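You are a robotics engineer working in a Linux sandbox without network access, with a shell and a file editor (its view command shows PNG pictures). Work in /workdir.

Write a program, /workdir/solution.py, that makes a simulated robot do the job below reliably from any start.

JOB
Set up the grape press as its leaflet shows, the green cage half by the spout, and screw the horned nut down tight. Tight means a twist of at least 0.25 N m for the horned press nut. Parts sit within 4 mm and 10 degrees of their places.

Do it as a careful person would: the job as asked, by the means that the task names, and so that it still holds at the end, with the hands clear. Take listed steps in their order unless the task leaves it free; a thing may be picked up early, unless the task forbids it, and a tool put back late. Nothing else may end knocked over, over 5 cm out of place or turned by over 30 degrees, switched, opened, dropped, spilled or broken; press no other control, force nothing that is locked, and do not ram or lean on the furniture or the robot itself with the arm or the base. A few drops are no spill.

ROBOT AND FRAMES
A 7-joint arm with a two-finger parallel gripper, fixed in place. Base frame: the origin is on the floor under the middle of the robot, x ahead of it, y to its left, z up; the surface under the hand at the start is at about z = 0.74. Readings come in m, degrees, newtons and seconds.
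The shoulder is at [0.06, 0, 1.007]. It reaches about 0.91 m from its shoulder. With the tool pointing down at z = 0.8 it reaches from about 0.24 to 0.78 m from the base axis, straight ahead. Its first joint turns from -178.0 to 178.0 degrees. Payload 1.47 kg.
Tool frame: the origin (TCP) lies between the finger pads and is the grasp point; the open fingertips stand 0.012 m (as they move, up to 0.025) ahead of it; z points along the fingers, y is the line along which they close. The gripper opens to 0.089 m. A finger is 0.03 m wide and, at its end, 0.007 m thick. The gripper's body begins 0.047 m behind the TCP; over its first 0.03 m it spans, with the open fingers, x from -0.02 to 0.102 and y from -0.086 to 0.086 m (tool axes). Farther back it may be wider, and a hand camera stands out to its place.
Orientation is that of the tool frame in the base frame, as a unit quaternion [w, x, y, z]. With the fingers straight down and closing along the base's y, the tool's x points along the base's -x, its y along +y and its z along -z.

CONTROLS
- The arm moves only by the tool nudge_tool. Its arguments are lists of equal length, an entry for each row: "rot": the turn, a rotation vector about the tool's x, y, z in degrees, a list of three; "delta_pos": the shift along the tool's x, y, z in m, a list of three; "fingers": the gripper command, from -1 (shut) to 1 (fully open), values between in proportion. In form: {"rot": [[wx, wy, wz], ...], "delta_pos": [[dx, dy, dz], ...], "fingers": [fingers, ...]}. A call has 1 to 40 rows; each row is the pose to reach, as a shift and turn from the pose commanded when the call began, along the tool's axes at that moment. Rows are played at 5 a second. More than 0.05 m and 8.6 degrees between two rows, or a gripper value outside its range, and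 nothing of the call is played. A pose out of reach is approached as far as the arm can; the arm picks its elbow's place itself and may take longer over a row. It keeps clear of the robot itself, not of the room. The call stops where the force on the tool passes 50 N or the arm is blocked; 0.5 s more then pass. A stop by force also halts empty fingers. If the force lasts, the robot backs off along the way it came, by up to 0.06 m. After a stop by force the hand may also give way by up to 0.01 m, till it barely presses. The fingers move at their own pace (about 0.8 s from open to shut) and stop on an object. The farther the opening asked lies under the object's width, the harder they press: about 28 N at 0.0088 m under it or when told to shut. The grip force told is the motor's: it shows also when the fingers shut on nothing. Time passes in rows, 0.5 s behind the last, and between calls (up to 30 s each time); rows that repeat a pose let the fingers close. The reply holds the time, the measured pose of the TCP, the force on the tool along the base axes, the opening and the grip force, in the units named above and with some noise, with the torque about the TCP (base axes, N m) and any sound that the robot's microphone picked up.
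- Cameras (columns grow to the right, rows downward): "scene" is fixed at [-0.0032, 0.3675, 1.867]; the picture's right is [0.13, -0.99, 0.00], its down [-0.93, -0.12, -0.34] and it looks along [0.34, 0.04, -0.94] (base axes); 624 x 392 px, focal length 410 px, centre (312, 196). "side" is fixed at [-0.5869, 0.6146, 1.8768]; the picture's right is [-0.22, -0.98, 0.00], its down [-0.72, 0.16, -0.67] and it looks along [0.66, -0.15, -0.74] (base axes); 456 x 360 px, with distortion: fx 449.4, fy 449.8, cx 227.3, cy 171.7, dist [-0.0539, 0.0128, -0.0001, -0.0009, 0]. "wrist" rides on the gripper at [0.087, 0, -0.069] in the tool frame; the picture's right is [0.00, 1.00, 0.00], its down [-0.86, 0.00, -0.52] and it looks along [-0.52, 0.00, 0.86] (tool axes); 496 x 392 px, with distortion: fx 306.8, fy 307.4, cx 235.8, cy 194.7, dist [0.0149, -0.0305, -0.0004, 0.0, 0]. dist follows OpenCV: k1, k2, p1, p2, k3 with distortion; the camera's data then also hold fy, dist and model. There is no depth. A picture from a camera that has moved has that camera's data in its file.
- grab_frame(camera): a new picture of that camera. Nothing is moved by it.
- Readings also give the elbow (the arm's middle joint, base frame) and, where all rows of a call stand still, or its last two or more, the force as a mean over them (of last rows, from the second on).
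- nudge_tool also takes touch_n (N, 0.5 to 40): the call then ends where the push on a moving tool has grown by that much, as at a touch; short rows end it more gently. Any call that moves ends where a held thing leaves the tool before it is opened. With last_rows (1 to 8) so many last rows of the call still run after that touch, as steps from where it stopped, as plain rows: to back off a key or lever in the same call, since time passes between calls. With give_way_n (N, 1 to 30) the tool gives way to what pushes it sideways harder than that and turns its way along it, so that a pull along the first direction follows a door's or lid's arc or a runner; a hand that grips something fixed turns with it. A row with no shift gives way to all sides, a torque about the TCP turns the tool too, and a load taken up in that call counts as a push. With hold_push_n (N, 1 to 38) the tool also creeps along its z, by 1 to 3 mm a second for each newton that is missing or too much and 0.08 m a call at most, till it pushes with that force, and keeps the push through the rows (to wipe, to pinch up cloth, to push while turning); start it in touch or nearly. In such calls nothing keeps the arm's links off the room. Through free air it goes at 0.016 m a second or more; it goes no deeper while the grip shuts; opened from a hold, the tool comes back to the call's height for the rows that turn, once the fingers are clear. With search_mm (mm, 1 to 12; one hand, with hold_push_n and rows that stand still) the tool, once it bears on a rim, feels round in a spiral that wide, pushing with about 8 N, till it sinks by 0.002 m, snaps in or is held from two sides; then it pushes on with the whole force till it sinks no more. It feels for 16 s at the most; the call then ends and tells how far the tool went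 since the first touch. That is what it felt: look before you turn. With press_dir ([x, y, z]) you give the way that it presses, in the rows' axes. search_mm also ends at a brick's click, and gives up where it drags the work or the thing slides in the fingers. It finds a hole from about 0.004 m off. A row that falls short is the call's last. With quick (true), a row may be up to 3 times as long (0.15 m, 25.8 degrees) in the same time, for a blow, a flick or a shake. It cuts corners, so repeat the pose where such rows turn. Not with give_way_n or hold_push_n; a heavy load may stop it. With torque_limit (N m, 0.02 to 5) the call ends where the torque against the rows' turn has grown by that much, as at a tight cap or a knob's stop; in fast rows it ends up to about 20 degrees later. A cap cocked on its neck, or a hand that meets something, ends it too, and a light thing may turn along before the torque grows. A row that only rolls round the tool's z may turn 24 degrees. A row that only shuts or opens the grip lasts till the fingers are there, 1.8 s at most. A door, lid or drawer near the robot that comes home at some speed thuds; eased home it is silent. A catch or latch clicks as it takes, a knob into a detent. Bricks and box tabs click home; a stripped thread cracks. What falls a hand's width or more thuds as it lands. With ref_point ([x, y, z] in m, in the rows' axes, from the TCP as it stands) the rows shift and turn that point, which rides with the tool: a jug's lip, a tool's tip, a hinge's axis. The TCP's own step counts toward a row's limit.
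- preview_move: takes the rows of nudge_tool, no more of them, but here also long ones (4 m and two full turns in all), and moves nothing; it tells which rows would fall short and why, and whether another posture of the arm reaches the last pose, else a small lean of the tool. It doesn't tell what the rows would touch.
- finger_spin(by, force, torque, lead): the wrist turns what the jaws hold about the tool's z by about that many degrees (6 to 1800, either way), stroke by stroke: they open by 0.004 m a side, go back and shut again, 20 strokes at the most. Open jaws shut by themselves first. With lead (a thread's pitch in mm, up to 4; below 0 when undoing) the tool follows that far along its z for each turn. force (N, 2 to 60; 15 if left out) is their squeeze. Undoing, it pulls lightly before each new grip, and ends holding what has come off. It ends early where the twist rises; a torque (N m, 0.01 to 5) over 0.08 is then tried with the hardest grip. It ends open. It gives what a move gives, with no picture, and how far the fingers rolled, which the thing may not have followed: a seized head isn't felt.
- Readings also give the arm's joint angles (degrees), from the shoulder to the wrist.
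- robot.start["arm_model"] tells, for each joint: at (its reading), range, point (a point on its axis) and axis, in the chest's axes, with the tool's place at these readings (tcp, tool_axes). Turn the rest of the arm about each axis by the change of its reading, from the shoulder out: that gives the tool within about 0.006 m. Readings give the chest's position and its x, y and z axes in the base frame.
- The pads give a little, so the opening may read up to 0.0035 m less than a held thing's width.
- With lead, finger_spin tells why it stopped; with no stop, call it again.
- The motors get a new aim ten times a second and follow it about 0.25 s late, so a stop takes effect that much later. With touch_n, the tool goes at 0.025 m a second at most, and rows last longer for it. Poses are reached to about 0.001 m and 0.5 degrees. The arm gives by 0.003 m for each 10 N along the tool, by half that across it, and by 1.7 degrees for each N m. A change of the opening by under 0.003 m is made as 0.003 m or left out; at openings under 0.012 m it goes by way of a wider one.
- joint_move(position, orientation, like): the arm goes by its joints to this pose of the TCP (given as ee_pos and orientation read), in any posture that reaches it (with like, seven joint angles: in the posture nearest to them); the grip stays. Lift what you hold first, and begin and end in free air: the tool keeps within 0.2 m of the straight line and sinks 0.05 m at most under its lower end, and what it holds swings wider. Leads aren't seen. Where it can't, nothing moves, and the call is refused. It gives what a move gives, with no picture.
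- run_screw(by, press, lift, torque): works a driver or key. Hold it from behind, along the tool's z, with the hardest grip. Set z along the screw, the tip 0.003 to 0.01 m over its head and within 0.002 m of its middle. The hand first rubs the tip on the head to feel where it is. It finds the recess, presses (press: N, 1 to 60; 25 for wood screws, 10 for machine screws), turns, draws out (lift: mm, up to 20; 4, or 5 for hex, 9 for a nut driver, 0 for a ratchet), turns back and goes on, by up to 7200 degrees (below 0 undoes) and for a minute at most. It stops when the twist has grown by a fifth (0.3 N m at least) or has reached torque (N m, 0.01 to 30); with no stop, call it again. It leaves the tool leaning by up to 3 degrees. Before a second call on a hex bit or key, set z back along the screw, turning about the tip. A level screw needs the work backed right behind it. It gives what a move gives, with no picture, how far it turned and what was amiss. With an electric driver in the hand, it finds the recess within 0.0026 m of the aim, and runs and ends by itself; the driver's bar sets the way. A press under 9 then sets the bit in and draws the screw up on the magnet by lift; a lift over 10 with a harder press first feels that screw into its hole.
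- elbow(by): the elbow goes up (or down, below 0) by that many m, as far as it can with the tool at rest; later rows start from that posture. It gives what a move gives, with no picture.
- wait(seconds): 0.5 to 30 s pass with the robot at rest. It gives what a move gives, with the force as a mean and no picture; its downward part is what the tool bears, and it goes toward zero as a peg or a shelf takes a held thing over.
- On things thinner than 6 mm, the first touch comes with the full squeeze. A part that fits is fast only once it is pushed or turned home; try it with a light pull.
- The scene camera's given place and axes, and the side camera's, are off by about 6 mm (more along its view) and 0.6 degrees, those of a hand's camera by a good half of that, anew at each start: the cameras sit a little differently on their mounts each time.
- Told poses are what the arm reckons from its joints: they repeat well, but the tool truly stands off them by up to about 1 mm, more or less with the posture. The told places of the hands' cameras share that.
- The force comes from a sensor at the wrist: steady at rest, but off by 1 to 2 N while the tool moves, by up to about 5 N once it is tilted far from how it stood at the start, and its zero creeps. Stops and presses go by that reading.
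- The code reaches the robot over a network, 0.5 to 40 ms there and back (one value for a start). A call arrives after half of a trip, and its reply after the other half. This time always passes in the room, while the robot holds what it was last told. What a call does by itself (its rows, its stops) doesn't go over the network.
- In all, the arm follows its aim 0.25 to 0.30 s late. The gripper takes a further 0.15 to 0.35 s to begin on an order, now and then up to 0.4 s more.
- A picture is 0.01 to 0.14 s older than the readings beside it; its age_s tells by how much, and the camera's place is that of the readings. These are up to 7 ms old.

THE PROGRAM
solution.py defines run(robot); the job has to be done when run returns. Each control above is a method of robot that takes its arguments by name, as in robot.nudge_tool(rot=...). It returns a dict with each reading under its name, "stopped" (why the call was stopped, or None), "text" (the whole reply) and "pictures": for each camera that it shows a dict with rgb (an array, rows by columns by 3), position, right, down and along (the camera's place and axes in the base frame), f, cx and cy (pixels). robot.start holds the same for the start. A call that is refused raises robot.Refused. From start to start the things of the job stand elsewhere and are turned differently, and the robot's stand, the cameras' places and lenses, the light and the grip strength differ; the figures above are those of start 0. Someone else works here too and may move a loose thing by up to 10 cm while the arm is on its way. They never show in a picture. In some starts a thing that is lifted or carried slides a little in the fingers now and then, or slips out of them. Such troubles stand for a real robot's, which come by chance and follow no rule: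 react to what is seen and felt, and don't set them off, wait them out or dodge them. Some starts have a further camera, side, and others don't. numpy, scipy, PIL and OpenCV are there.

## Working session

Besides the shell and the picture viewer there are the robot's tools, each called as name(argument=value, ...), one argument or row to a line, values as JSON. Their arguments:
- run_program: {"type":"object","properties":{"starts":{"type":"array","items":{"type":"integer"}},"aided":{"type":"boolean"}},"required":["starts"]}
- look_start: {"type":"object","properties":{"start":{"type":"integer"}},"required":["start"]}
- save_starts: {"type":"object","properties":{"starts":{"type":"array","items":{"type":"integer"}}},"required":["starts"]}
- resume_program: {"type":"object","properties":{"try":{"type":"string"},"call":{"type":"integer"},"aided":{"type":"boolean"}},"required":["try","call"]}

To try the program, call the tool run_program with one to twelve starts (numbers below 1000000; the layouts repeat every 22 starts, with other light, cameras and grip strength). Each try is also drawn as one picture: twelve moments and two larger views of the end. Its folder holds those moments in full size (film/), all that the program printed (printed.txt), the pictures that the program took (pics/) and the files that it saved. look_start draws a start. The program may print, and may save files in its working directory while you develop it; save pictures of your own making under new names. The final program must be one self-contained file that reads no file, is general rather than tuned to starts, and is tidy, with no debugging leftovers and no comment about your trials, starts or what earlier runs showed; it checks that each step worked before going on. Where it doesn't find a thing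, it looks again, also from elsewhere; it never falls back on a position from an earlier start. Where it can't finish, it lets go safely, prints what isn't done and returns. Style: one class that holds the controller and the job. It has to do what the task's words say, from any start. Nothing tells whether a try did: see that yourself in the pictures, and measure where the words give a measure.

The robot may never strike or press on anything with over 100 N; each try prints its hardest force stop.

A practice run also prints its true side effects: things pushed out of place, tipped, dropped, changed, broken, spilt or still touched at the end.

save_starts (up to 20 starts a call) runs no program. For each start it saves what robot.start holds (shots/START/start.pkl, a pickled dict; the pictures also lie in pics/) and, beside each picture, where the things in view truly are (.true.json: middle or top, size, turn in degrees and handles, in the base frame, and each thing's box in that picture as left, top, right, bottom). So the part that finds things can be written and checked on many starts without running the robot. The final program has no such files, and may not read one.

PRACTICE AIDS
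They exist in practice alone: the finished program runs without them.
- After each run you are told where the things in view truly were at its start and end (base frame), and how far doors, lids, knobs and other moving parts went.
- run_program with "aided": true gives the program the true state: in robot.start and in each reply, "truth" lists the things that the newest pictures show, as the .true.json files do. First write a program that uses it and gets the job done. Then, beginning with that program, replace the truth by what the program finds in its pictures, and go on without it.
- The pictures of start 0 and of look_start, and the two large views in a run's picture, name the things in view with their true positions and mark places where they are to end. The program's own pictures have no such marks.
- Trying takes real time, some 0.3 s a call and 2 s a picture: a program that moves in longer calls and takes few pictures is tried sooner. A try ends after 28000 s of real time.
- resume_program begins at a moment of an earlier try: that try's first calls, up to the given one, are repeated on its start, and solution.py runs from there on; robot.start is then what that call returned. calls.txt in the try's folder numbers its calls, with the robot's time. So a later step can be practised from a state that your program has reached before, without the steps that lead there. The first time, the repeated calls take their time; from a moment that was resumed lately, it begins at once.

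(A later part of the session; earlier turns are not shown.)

View /workdir/v/a.png

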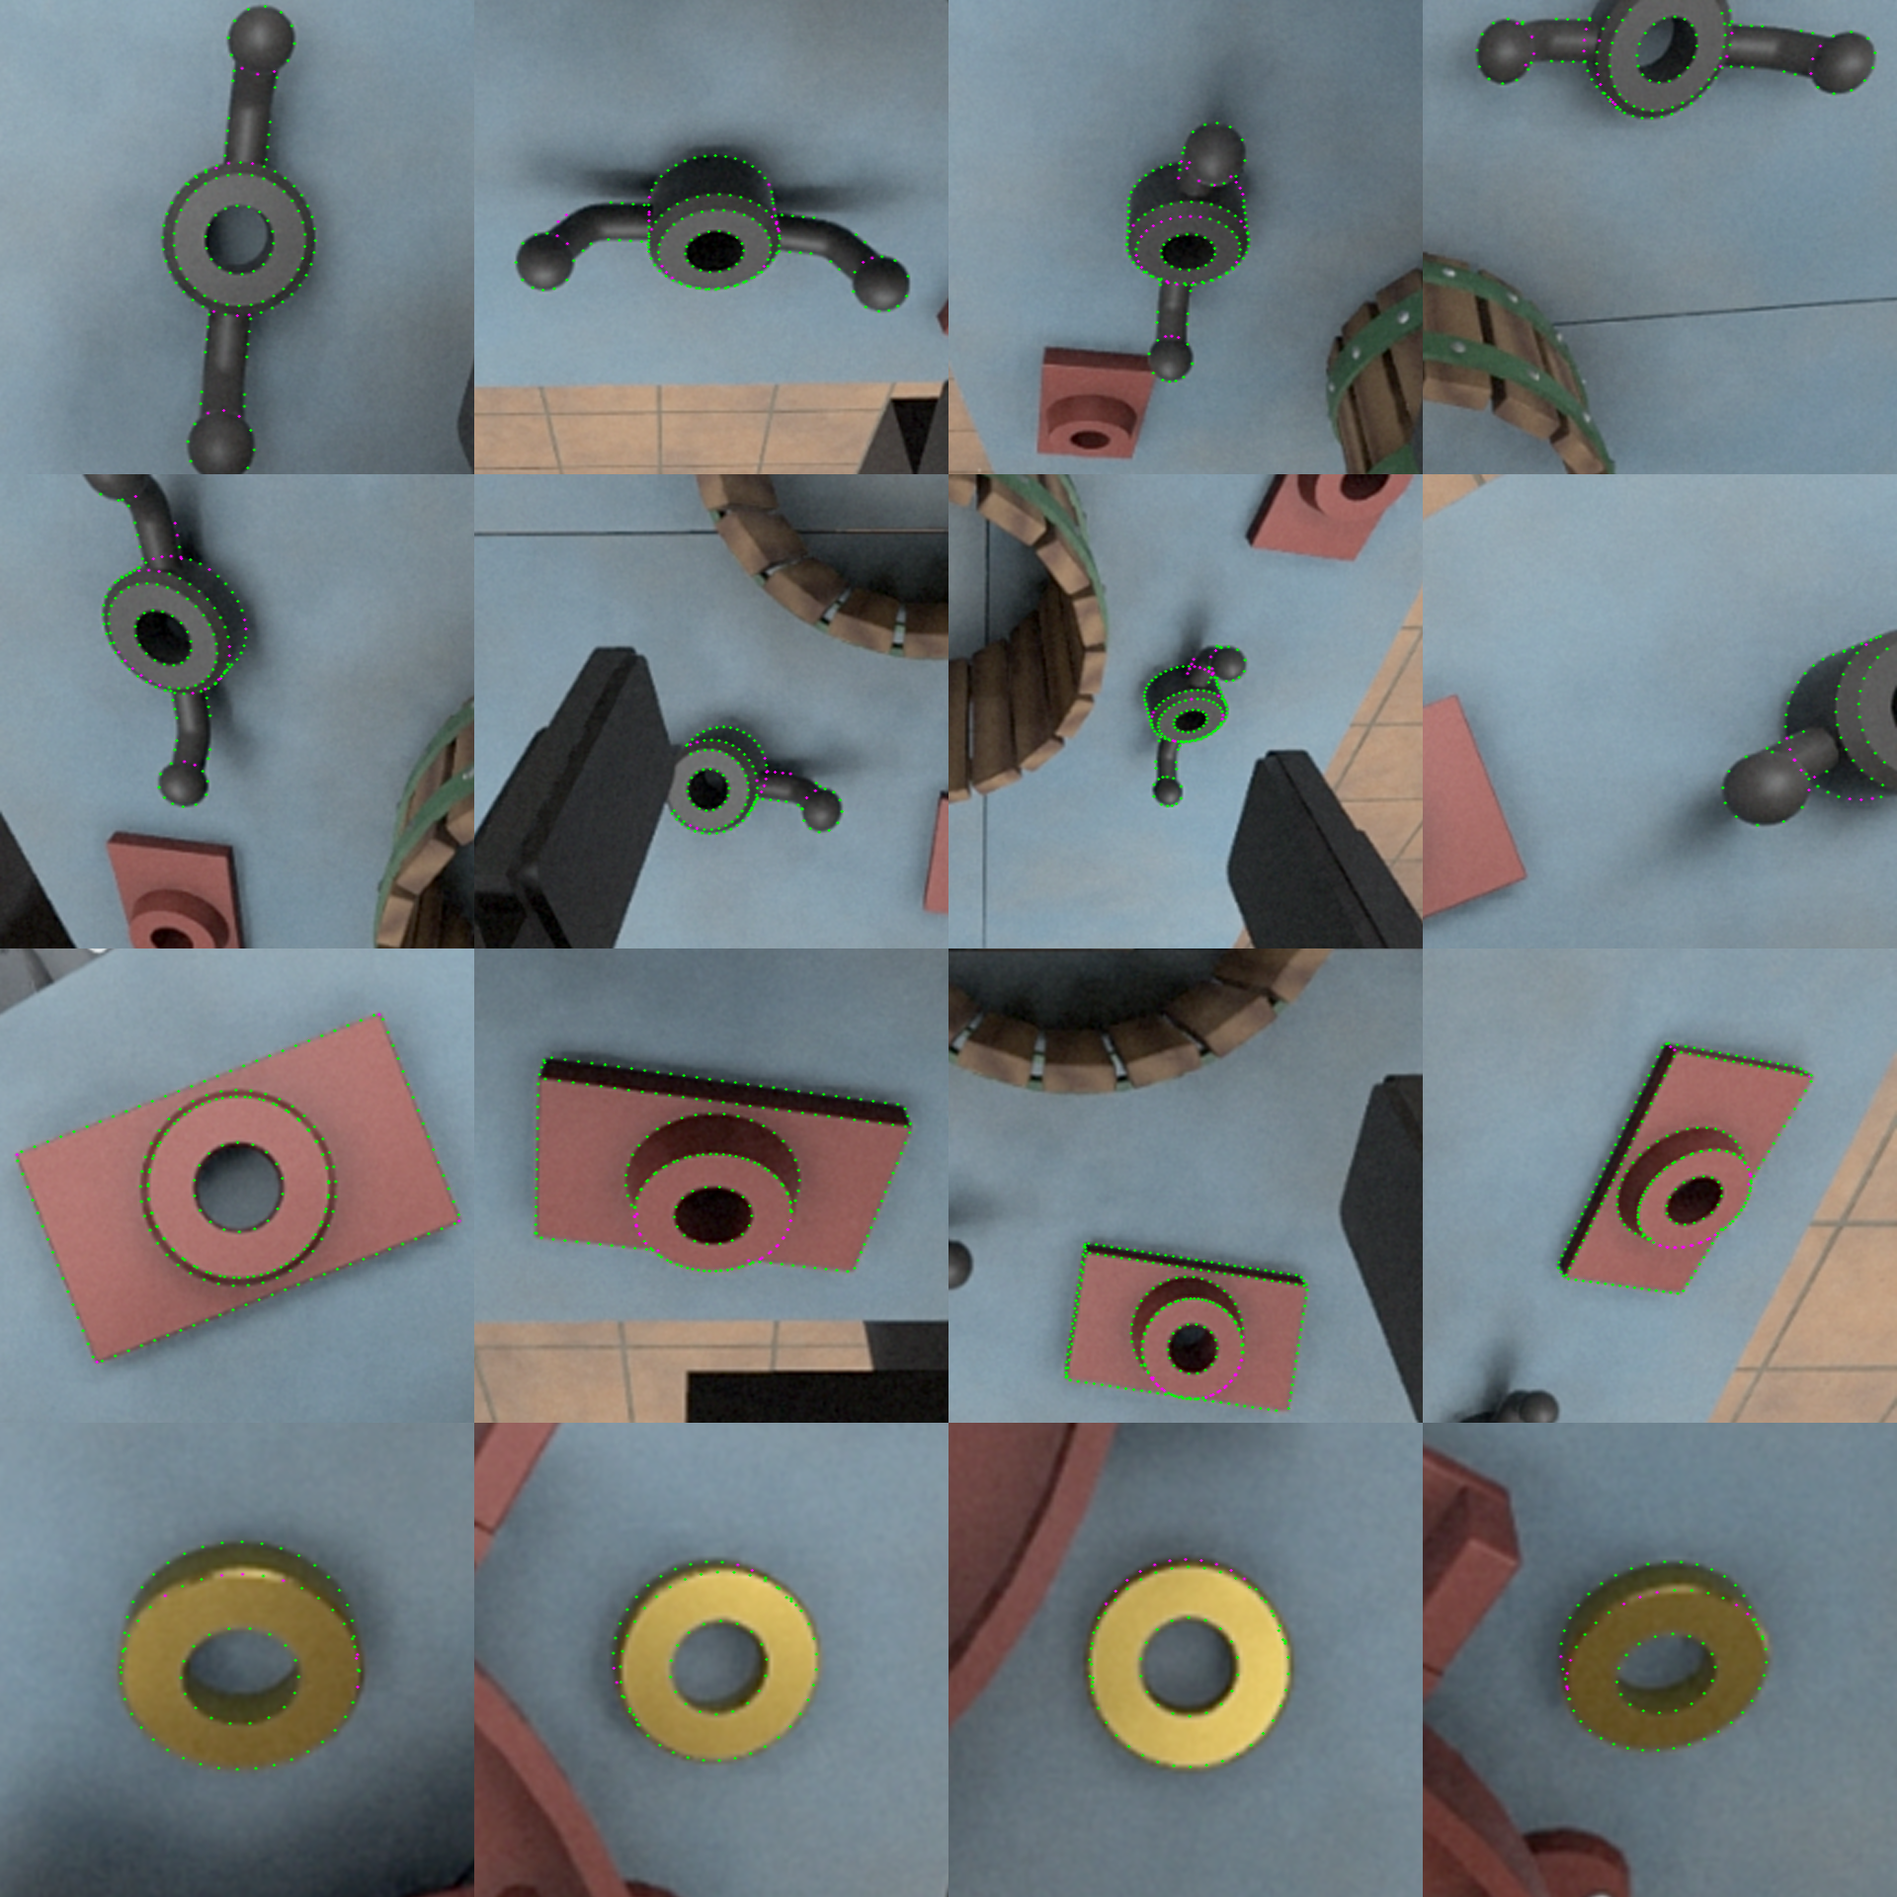

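View /workdir/v/b.png

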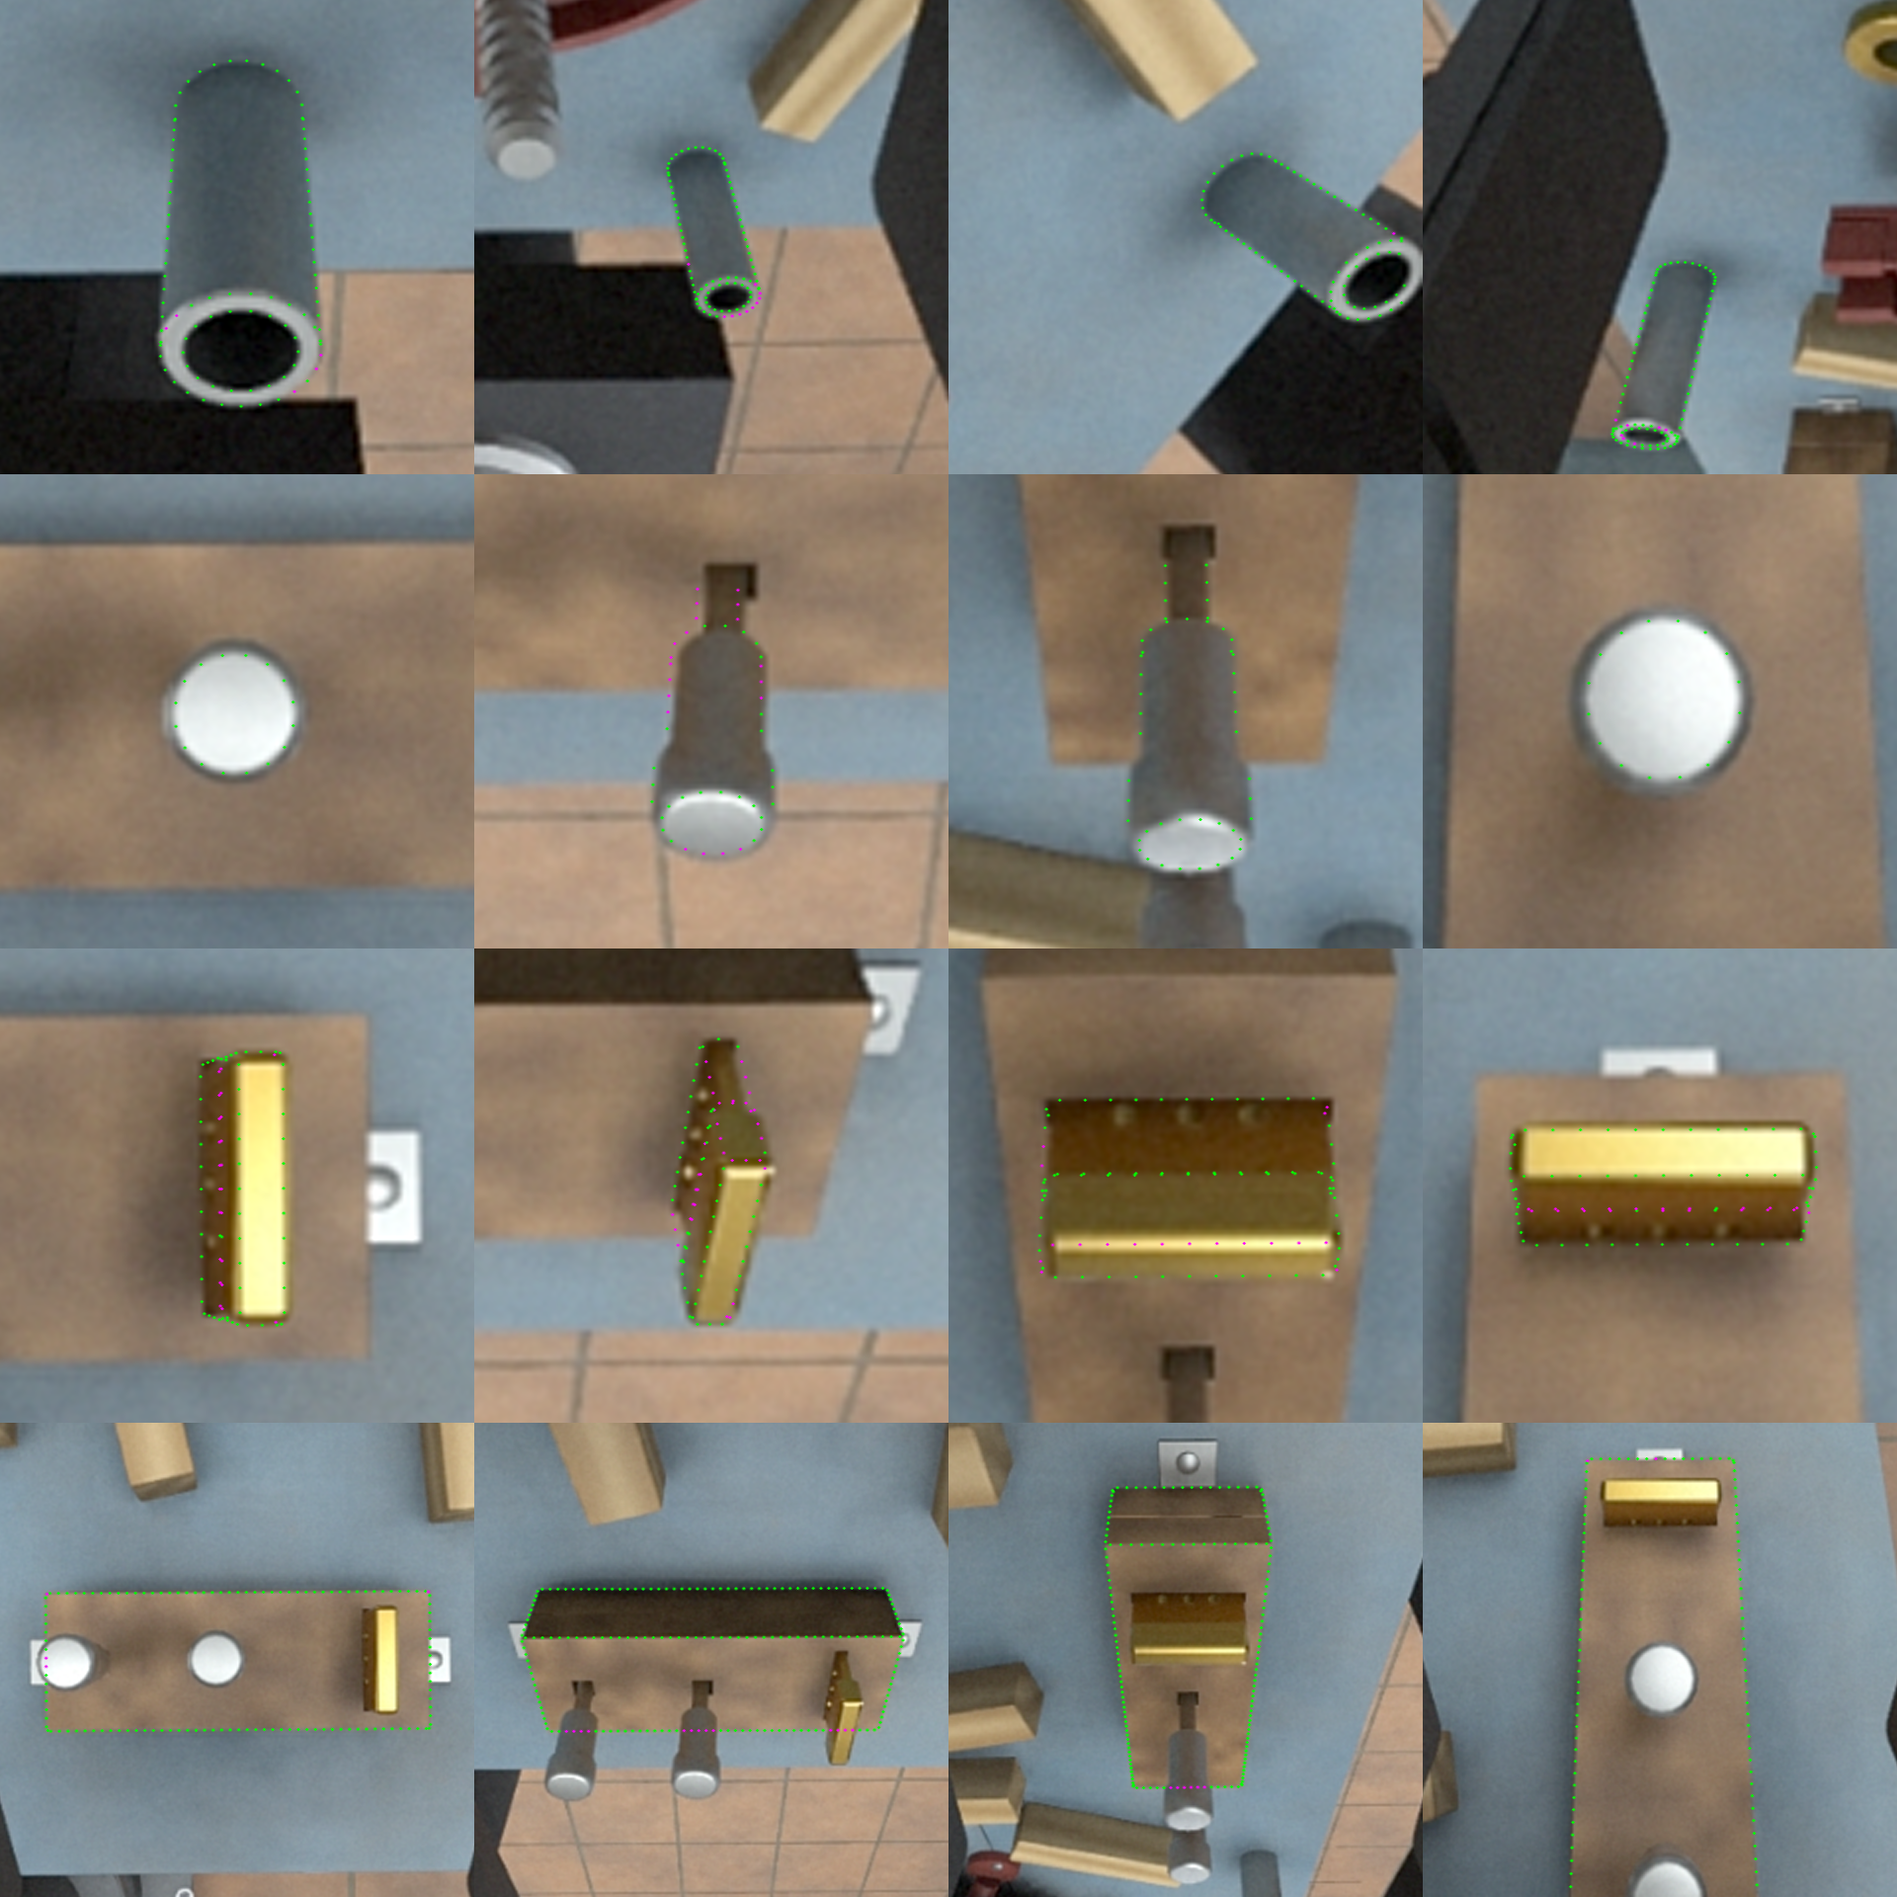

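```bash
cd /workdir && ls -la && cat core.py && cat lib_explore.py
```

```text
total 96
drwxr-xr-x  7 agent agent 4096 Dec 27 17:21 .
drwxr-xr-x 22 root  root  4096 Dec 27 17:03 ..
-rw-r--r--  1 agent agent  256 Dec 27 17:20 D7.npy
-rw-r--r--  1 agent agent 2220 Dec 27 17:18 ba.py
-rw-r--r--  1 agent agent 8508 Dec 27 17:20 core.py
-rw-r--r--  1 agent agent  176 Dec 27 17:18 delta7.npy
-rw-r--r--  1 agent agent 3792 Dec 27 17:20 dims.py
-rw-r--r--  1 agent agent 1470 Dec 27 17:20 dims2.py
-rw-r--r--  1 agent agent  941 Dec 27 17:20 dims3.py
-rw-r--r--  1 agent agent 2190 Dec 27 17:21 dims4.py
-rw-r--r--  1 agent agent 1040 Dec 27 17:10 geo.py
-rw-r--r--  1 agent agent 1403 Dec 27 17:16 leaf.py
-rw-r--r--  1 agent agent 3167 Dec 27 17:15 lib_explore.py
-rw-r--r--  1 agent agent 1535 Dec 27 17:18 m7.py
drwxr-xr-x  2 agent agent 4096 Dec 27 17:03 pics
drwxr-xr-x  7 agent agent 4096 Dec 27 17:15 runs
-rw-r--r--  1 agent agent  661 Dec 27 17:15 sheet.py
drwxr-xr-x 24 agent agent 4096 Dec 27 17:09 shots
-rw-r--r--  1 agent agent 4488 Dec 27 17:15 solution.py
drwxr-xr-x  3 agent agent 4096 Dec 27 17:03 start0
drwxr-xr-x  2 agent agent 4096 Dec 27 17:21 v
from types import SimpleNamespace as Bag

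import cv2
import numpy as np
from scipy.spatial import ConvexHull
from scipy.spatial.transform import Rotation

MM = 0.001

def frame(p=(0, 0, 0), yaw=0.0, pitch=0.0, roll=0.0):
    T = np.eye(4)
    T[:3, :3] = Rotation.from_euler('ZYX', [yaw, pitch, roll], degrees=True).as_matrix()
    T[:3, 3] = p
    return T

def twist(x):
    T = np.eye(4)
    T[:3, :3] = Rotation.from_rotvec(x[3:6], degrees=True).as_matrix()
    T[:3, 3] = x[:3]
    return T
inv = np.linalg.inv
def apply(T, points):
    return np.asarray(points) @ T[:3, :3].T + T[:3, 3]

def unit(v):
    return v / (np.linalg.norm(v, axis=-1, keepdims=True) + 1e-12)

def polar(r, degrees, z=0.0, at=(0, 0)):
    a = np.radians(np.atleast_1d(degrees))
    return np.c_[at[0] + r * np.cos(a), at[1] + r * np.sin(a), np.full(len(a), z)]

COUNTS = None
def count(length):
    n = max(1, int(round(length / 3)))
    if COUNTS is not None:
        if COUNTS['rec']: COUNTS['n'].append(n)
        else:
            n = COUNTS['n'][COUNTS['i']]; COUNTS['i'] += 1
    return n

def line(p, q, r=0.0):
    p, q = np.array(p, float), np.array(q, float)
    n = count(np.linalg.norm(q - p))
    t = (np.arange(n)[:, None] + 0.5) / n
    return [('edge', np.c_[p + t * (q - p), np.tile(unit(q - p), (n, 1)), np.full(n, r)])]

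def path(points, closed=True):
    points = list(points)
    ends = points[1:] + points[:1] if closed else points[1:]
    return [piece for p, q in zip(points, ends) for piece in line(p, q)]

def arc(r, z, at=(0, 0), span=(0, 360)):
    n = max(count(r * np.radians(span[1] - span[0])), (span[1] - span[0]) // 25 if span == (0, 360) else 1)
    a = span[0] + (np.arange(n) + 0.5) / n * (span[1] - span[0])
    return [('edge', np.c_[polar(r, a, z, at), polar(1, a + 90), np.zeros(n)])]

def solid(points):
    return [('solid', np.array(points, float))]

def rod(p, q, r):
    return line(p, q, r) + line(p, q, -r)

def ball(c, r):
    axes = polar(1, np.arange(0, 360, 30))
    return [('edge', np.c_[np.tile(c, (12, 1)), axes, np.full(12, r)])]

def drum_solid(r, z0, z1, at=(0, 0), span=(0, 360)):
    a = np.linspace(span[0], span[1], 25)
    return solid(np.r_[polar(r, a, z0, at), polar(r, a, z1, at)])

def drum(r, z0, z1, at=(0, 0)):
    return arc(r, z0, at) + arc(r, z1, at) + rod((*at, z0), (*at, z1), r) + drum_solid(r, z0, z1, at)

def box(x, y, z, yaw=0.0):
    T = frame(yaw=yaw)
    low, top = (apply(T, [(x[0], y[0], h), (x[1], y[0], h), (x[1], y[1], h), (x[0], y[1], h)]) for h in z)
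    posts = [piece for p, q in zip(low, top) for piece in line(p, q)]
    return path(low) + path(top) + posts + solid(np.r_[low, top])

def shape(pieces, solids=True):
    edges = np.vstack([a for kind, a in pieces if kind == 'edge'] or [np.zeros((0,7))]) * [MM, MM, MM, 1, 1, 1, MM]
    hulls = [np.unique(ConvexHull(a * MM).equations.round(6), axis=0) for kind, a in pieces if kind == 'solid' and solids]
    return Bag(edges=edges, hulls=hulls)

def hidden(points, eye, hulls, margin=0.4 * MM):
    out = np.zeros(len(points), bool)
    for planes in hulls:
        near = points @ planes[:, :3].T + planes[:, 3] + margin
        far = planes[:, :3] @ eye + planes[:, 3] + margin
        t = near / (near - far + 1e-12)
        enter = np.where(near > 0, np.where(far > 0, 2.0, t), 0.0).max(1)
        leave = np.where((near <= 0) & (far > 0), t, 1.0).min(1)
        out |= enter < leave
    return out

def project(view, q):
    x, y = (q[:, :2] / np.maximum(q[:, 2:], 0.01)).T
    k1, k2, p1, p2, k3 = view.dist
    s = np.minimum(x * x + y * y, 2.0)
    g = 1 + s * (k1 + s * (k2 + s * k3))
    return np.c_[x * g + 2 * p1 * x * y + p2 * (s + 2 * x * x), y * g + p1 * (s + 2 * y * y) + 2 * p2 * x * y] * view.focal + view.centre

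def outline(edges, T):
    """camera-frame points and tangents"""
    c, a = apply(T, edges[:, :3]), edges[:, 3:6] @ T[:3, :3].T
    return c + edges[:, 6:] * unit(np.cross(a, c)), a

def sample(image, uv):
    uv = uv.astype(np.float32)
    return cv2.remap(image, uv[..., 0], uv[..., 1], cv2.INTER_LINEAR, borderMode=cv2.BORDER_REPLICATE)

def make_view(d):
    rgb = cv2.GaussianBlur(d['rgb'].astype(np.float32), (0, 0), 0.7)
    mix = np.array([[0.3, 0.5, 0.2], [0.8, -0.8, 0], [0.35, 0.35, -0.7]], np.float32)
    T = np.eye(4)
    T[:3, :3] = Rotation.from_matrix(np.c_[d['right'], d['down'], d['along']]).as_matrix()
    T[:3, 3] = d['position']
    return Bag(rgb=rgb, tone=rgb @ mix.T, told=T, focal=np.array([d['f'], d.get('fy', d['f'])]), centre=np.array([d['cx'], d['cy']]), dist=d.get('dist', np.zeros(5)), width=d.get('width', 0.0889), raw=d['rgb'])

CAM = np.eye(4); CAM[:3, :3] = Rotation.from_matrix(np.c_[[0, 1, 0], [-0.8556, 0, -0.5175], [-0.5175, 0, 0.8556]]).as_matrix(); CAM[:3, 3] = [0.0866, 0, -0.0698]
def tip(width):
    return -0.0299 + 0.055 * np.sqrt(1 - ((width / 2 - 0.009) / 0.055) ** 2)
def finger_hulls(width):
    h, t = width / 2 / MM, tip(width) / MM
    pieces = []
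    for s in (1, -1):
        pieces += solid([(x, s * y, z) for x in (-18, 18) for y, z in ((h - 2, t + 3), (h + 10, t + 3), (h + 20, t - 40), (h - 2, t - 40))])
        pieces += solid([(x, s * y, z) for x in (-20, 20) for y, z in ((h - 2, t - 38), (h + 42, t - 45), (h + 42, t - 90), (0, t - 90))])
    return shape(pieces).hulls

def visible(view, sh, T, others=()):
    q, a = outline(sh.edges, T)
    uv = project(view, q)
    h, w = view.rgb.shape[:2]
    ok = (q[:, 2] > 0.03) & (uv > 4).all(1) & (uv < [w - 5, h - 5]).all(1) & (np.linalg.norm(np.cross(a, unit(q)), axis=1) > 0.15)
    for hulls, U in [(sh.hulls, T), (finger_hulls(view.width), inv(CAM)), *others]:
        B = inv(U)
        ok[ok] = ~hidden(apply(B, q[ok]), B[:3, 3], hulls)
    return ok

def edge_search(view, edges, T, reach):
    q, a = outline(edges, T)
    uv = project(view, q)
    along = unit(project(view, q + a * 1e-4) - uv)
    normal = along[:, ::-1] * [1, -1]
    steps = np.arange(-reach - 1.0, reach + 1.1, 0.5)
    across = uv[:, None] + steps[None, :, None] * normal[:, None]
    tone = sum(sample(view.tone, across + k * along[:, None]) for k in (-1.2, 0, 1.2)) / 3
    g = np.linalg.norm(tone[:, 2:] - tone[:, :-2], axis=2)
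    left, mid, right, s = g[:, :-2], g[:, 1:-1], g[:, 2:], steps[2:-2]
    merit = np.where((mid >= left) & (mid > right), mid ** 2 / (mid ** 2 + 25) * np.sqrt(np.sqrt(mid)) * np.exp(-(s / reach) ** 2 * 1.5), 0)
    i, k = np.arange(len(uv)), merit.argmax(1)
    l, m, r = left[i, k], mid[i, k], right[i, k]
    offset = s[k] + 0.25 * np.clip((r - l) / (2 * m - l - r + 1e-6), -1, 1)
    weight = np.where(merit[i, k] > 0, m ** 2 / (m ** 2 + 25), 0)
    return uv, normal, offset, weight

def refine(scene, spread, reaches=(6, 4, 3, 2, 2), x=None):
    """scene(x) -> [(view, shape, T model->camera, others)]"""
    spread = np.asarray(spread, float)
    x = np.zeros(len(spread)) if x is None else x.copy()
    for reach in reaches:
        items = scene(x)
        masks = [visible(*it) for it in items]
        found = [edge_search(v, s.edges[m], T, reach) for (v, s, T, _), m in zip(items, masks) if m.any()]
        uv, normal, offset, weight = (np.concatenate(a) for a in zip(*found))
        def shift(y):
            p = np.vstack([project(v, outline(s.edges[m], T)[0]) for (v, s, T, _), m in zip(scene(y), masks)])
            return ((p - uv) * normal).sum(1)
        J = np.array([shift(x + d * 0.01) * 100 for d in np.diag(spread)]).T
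        step = np.zeros(len(x))
        for scale in reach * np.array([1.0, 0.5, 0.3, 0.2, 0.2]):
            e = offset - J @ step
            w = weight / (1 + (e / scale) ** 2) ** 2
            step = np.linalg.solve((J.T * w) @ J + np.eye(len(x)), J.T @ (w * offset) - x / spread)
        x = x + step * spread
    support = float(np.mean(weight * (abs(offset - J @ step) < 0.9)))
    cov = np.sqrt(np.diag(inv((J.T * w) @ J + np.eye(len(x))))) * spread
    return x, support, cov

def draw(view, items, f=3, gamma=0.75):
    im = (255 * (view.raw[..., ::-1] / 255.) ** gamma).astype(np.uint8)
    im = cv2.resize(im, None, fx=f, fy=f, interpolation=cv2.INTER_CUBIC)
    for v, s, T, o in items:
        if v is not view: continue
        m = visible(v, s, T, o)
        if not m.any(): continue
        uv, n, off, w = edge_search(v, s.edges[m], T, 2)
        for p, a, b in zip(uv, off, w):
            cv2.circle(im, tuple(int(round(c * 16)) for c in (p + .5) * f - .5), 14, (0, 255, 0) if abs(a) < 0.9 and b > 0.4 else (255, 0, 255), -1, cv2.LINE_AA, 4)
    return im
import numpy as np, cv2, pickle
from scipy.spatial.transform import Rotation as Rot
CAM_P=np.array([0.087,0,-0.0698]); CAM_TILT=31.17
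def quat(R):
    x,y,z,w=Rot.from_matrix(R).as_quat(); return [float(w),float(x),float(y),float(z)]
def mat(q):
    w,x,y,z=q; return Rot.from_quat([x,y,z,w]).as_matrix()
def down(psi,pitch=0):
    c,s=np.cos(np.radians(psi)),np.sin(np.radians(psi))
    return np.array([[c,s,0],[s,-c,0],[0,0,-1.]])@Rot.from_euler('y',pitch,degrees=True).as_matrix()
def look_pose(target,dist,az,el):
    pitch=90+CAM_TILT-el
    R=down(az,pitch); along=R@[-np.sin(np.radians(CAM_TILT)),0,np.cos(np.radians(CAM_TILT))]
    return np.array(target)-along*dist-R@CAM_P,az,pitch
class X:
    def __init__(s,robot):
        s.r=robot; s.last=robot.start; s.p=np.array(s.last['ee_pos']); s.R=mat(s.last['orientation']); s.g=1.0
        s.psi=np.degrees(np.arctan2(s.R[1,0],s.R[0,0])); s.pitch=0; s.quiet=False
    def show(s,tag):
        l=s.last
        if not s.quiet or l['stopped']: print(tag,(l['stopped'] or '')[:70],l['ee_pos'],'F',l['contact_force'],'M',l['moment'],'w',l['gripper_width'],l['grip_force'],l['joint angles'],l['time_s'])
    def jm(s,p,psi,pitch=0,like=None):
        az=np.degrees(np.arctan2(p[1],p[0]-0.06))
        like=like or [az,-10,0,100,0,90,az-psi]
        R=down(psi,pitch)
        s.last=s.r.joint_move(position=[float(v) for v in p],orientation=quat(R),like=[float(v) for v in like])
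        s.p,s.R,s.psi,s.pitch=np.array(p,float),R,psi,pitch
        s.show('jm')
    def go(s,p=None,psi=None,pitch=None,g=None,step=0.04,astep=8,hold=0,**kw):
        p=s.p if p is None else np.array(p,float)
        psi=s.psi if psi is None else psi; pitch=s.pitch if pitch is None else pitch
        g=s.g if g is None else g
        n=int(max(1,np.ceil(np.linalg.norm(p-s.p)/step),np.ceil(np.hypot(psi-s.psi,pitch-s.pitch)/astep)))
        ts=list(np.arange(1,n+1)/n)+[1.0]*hold
        P=[(s.p+t*(p-s.p),s.psi+t*(psi-s.psi),s.pitch+t*(pitch-s.pitch)) for t in ts]
        for k in range(0,len(P),40):
            Q=P[k:k+40]
            s.last=s.r.nudge_tool(rot=[Rot.from_matrix(s.R.T@down(a,b)).as_rotvec(degrees=True).tolist() for _,a,b in Q],delta_pos=[(s.R.T@(q-s.p)).tolist() for q,_,_ in Q],fingers=[float(g)]*len(Q),**kw)
            s.g=g
            if s.last['stopped']:
                s.p=np.array(s.last['ee_pos']); s.R=mat(s.last['orientation']); s.psi,s.pitch=Q[-1][1:]; break
            s.p,s.psi,s.pitch=Q[-1]; s.R=down(s.psi,s.pitch)
        s.show('go')
        if np.linalg.norm(s.p-s.last['ee_pos'])>0.01: raise RuntimeError('fell short '+s.last['text'])
        return s.last
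    def pic(s,name,cam='wrist'):
        r=s.r.grab_frame(camera=cam)
        d=dict(r['pictures'][cam]); d['tcp']=s.last['ee_pos']; d['q']=s.last['orientation']; d['width']=s.last['gripper_width']; d['truth']=r.get('truth')
        pickle.dump(d,open(f'{name}.pkl','wb'))
        return r
    def view(s,name,t,dist,az,el,hop=False,H=1.03):
        p,a,b=look_pose(t,dist,az,el)
        if hop:
            s.go(np.r_[s.p[:2],max(s.p[2],H)])
            s.jm(np.r_[p[:2],max(p[2],H)],a,b)
        s.go(p,a,b); return s.pic(name)
```

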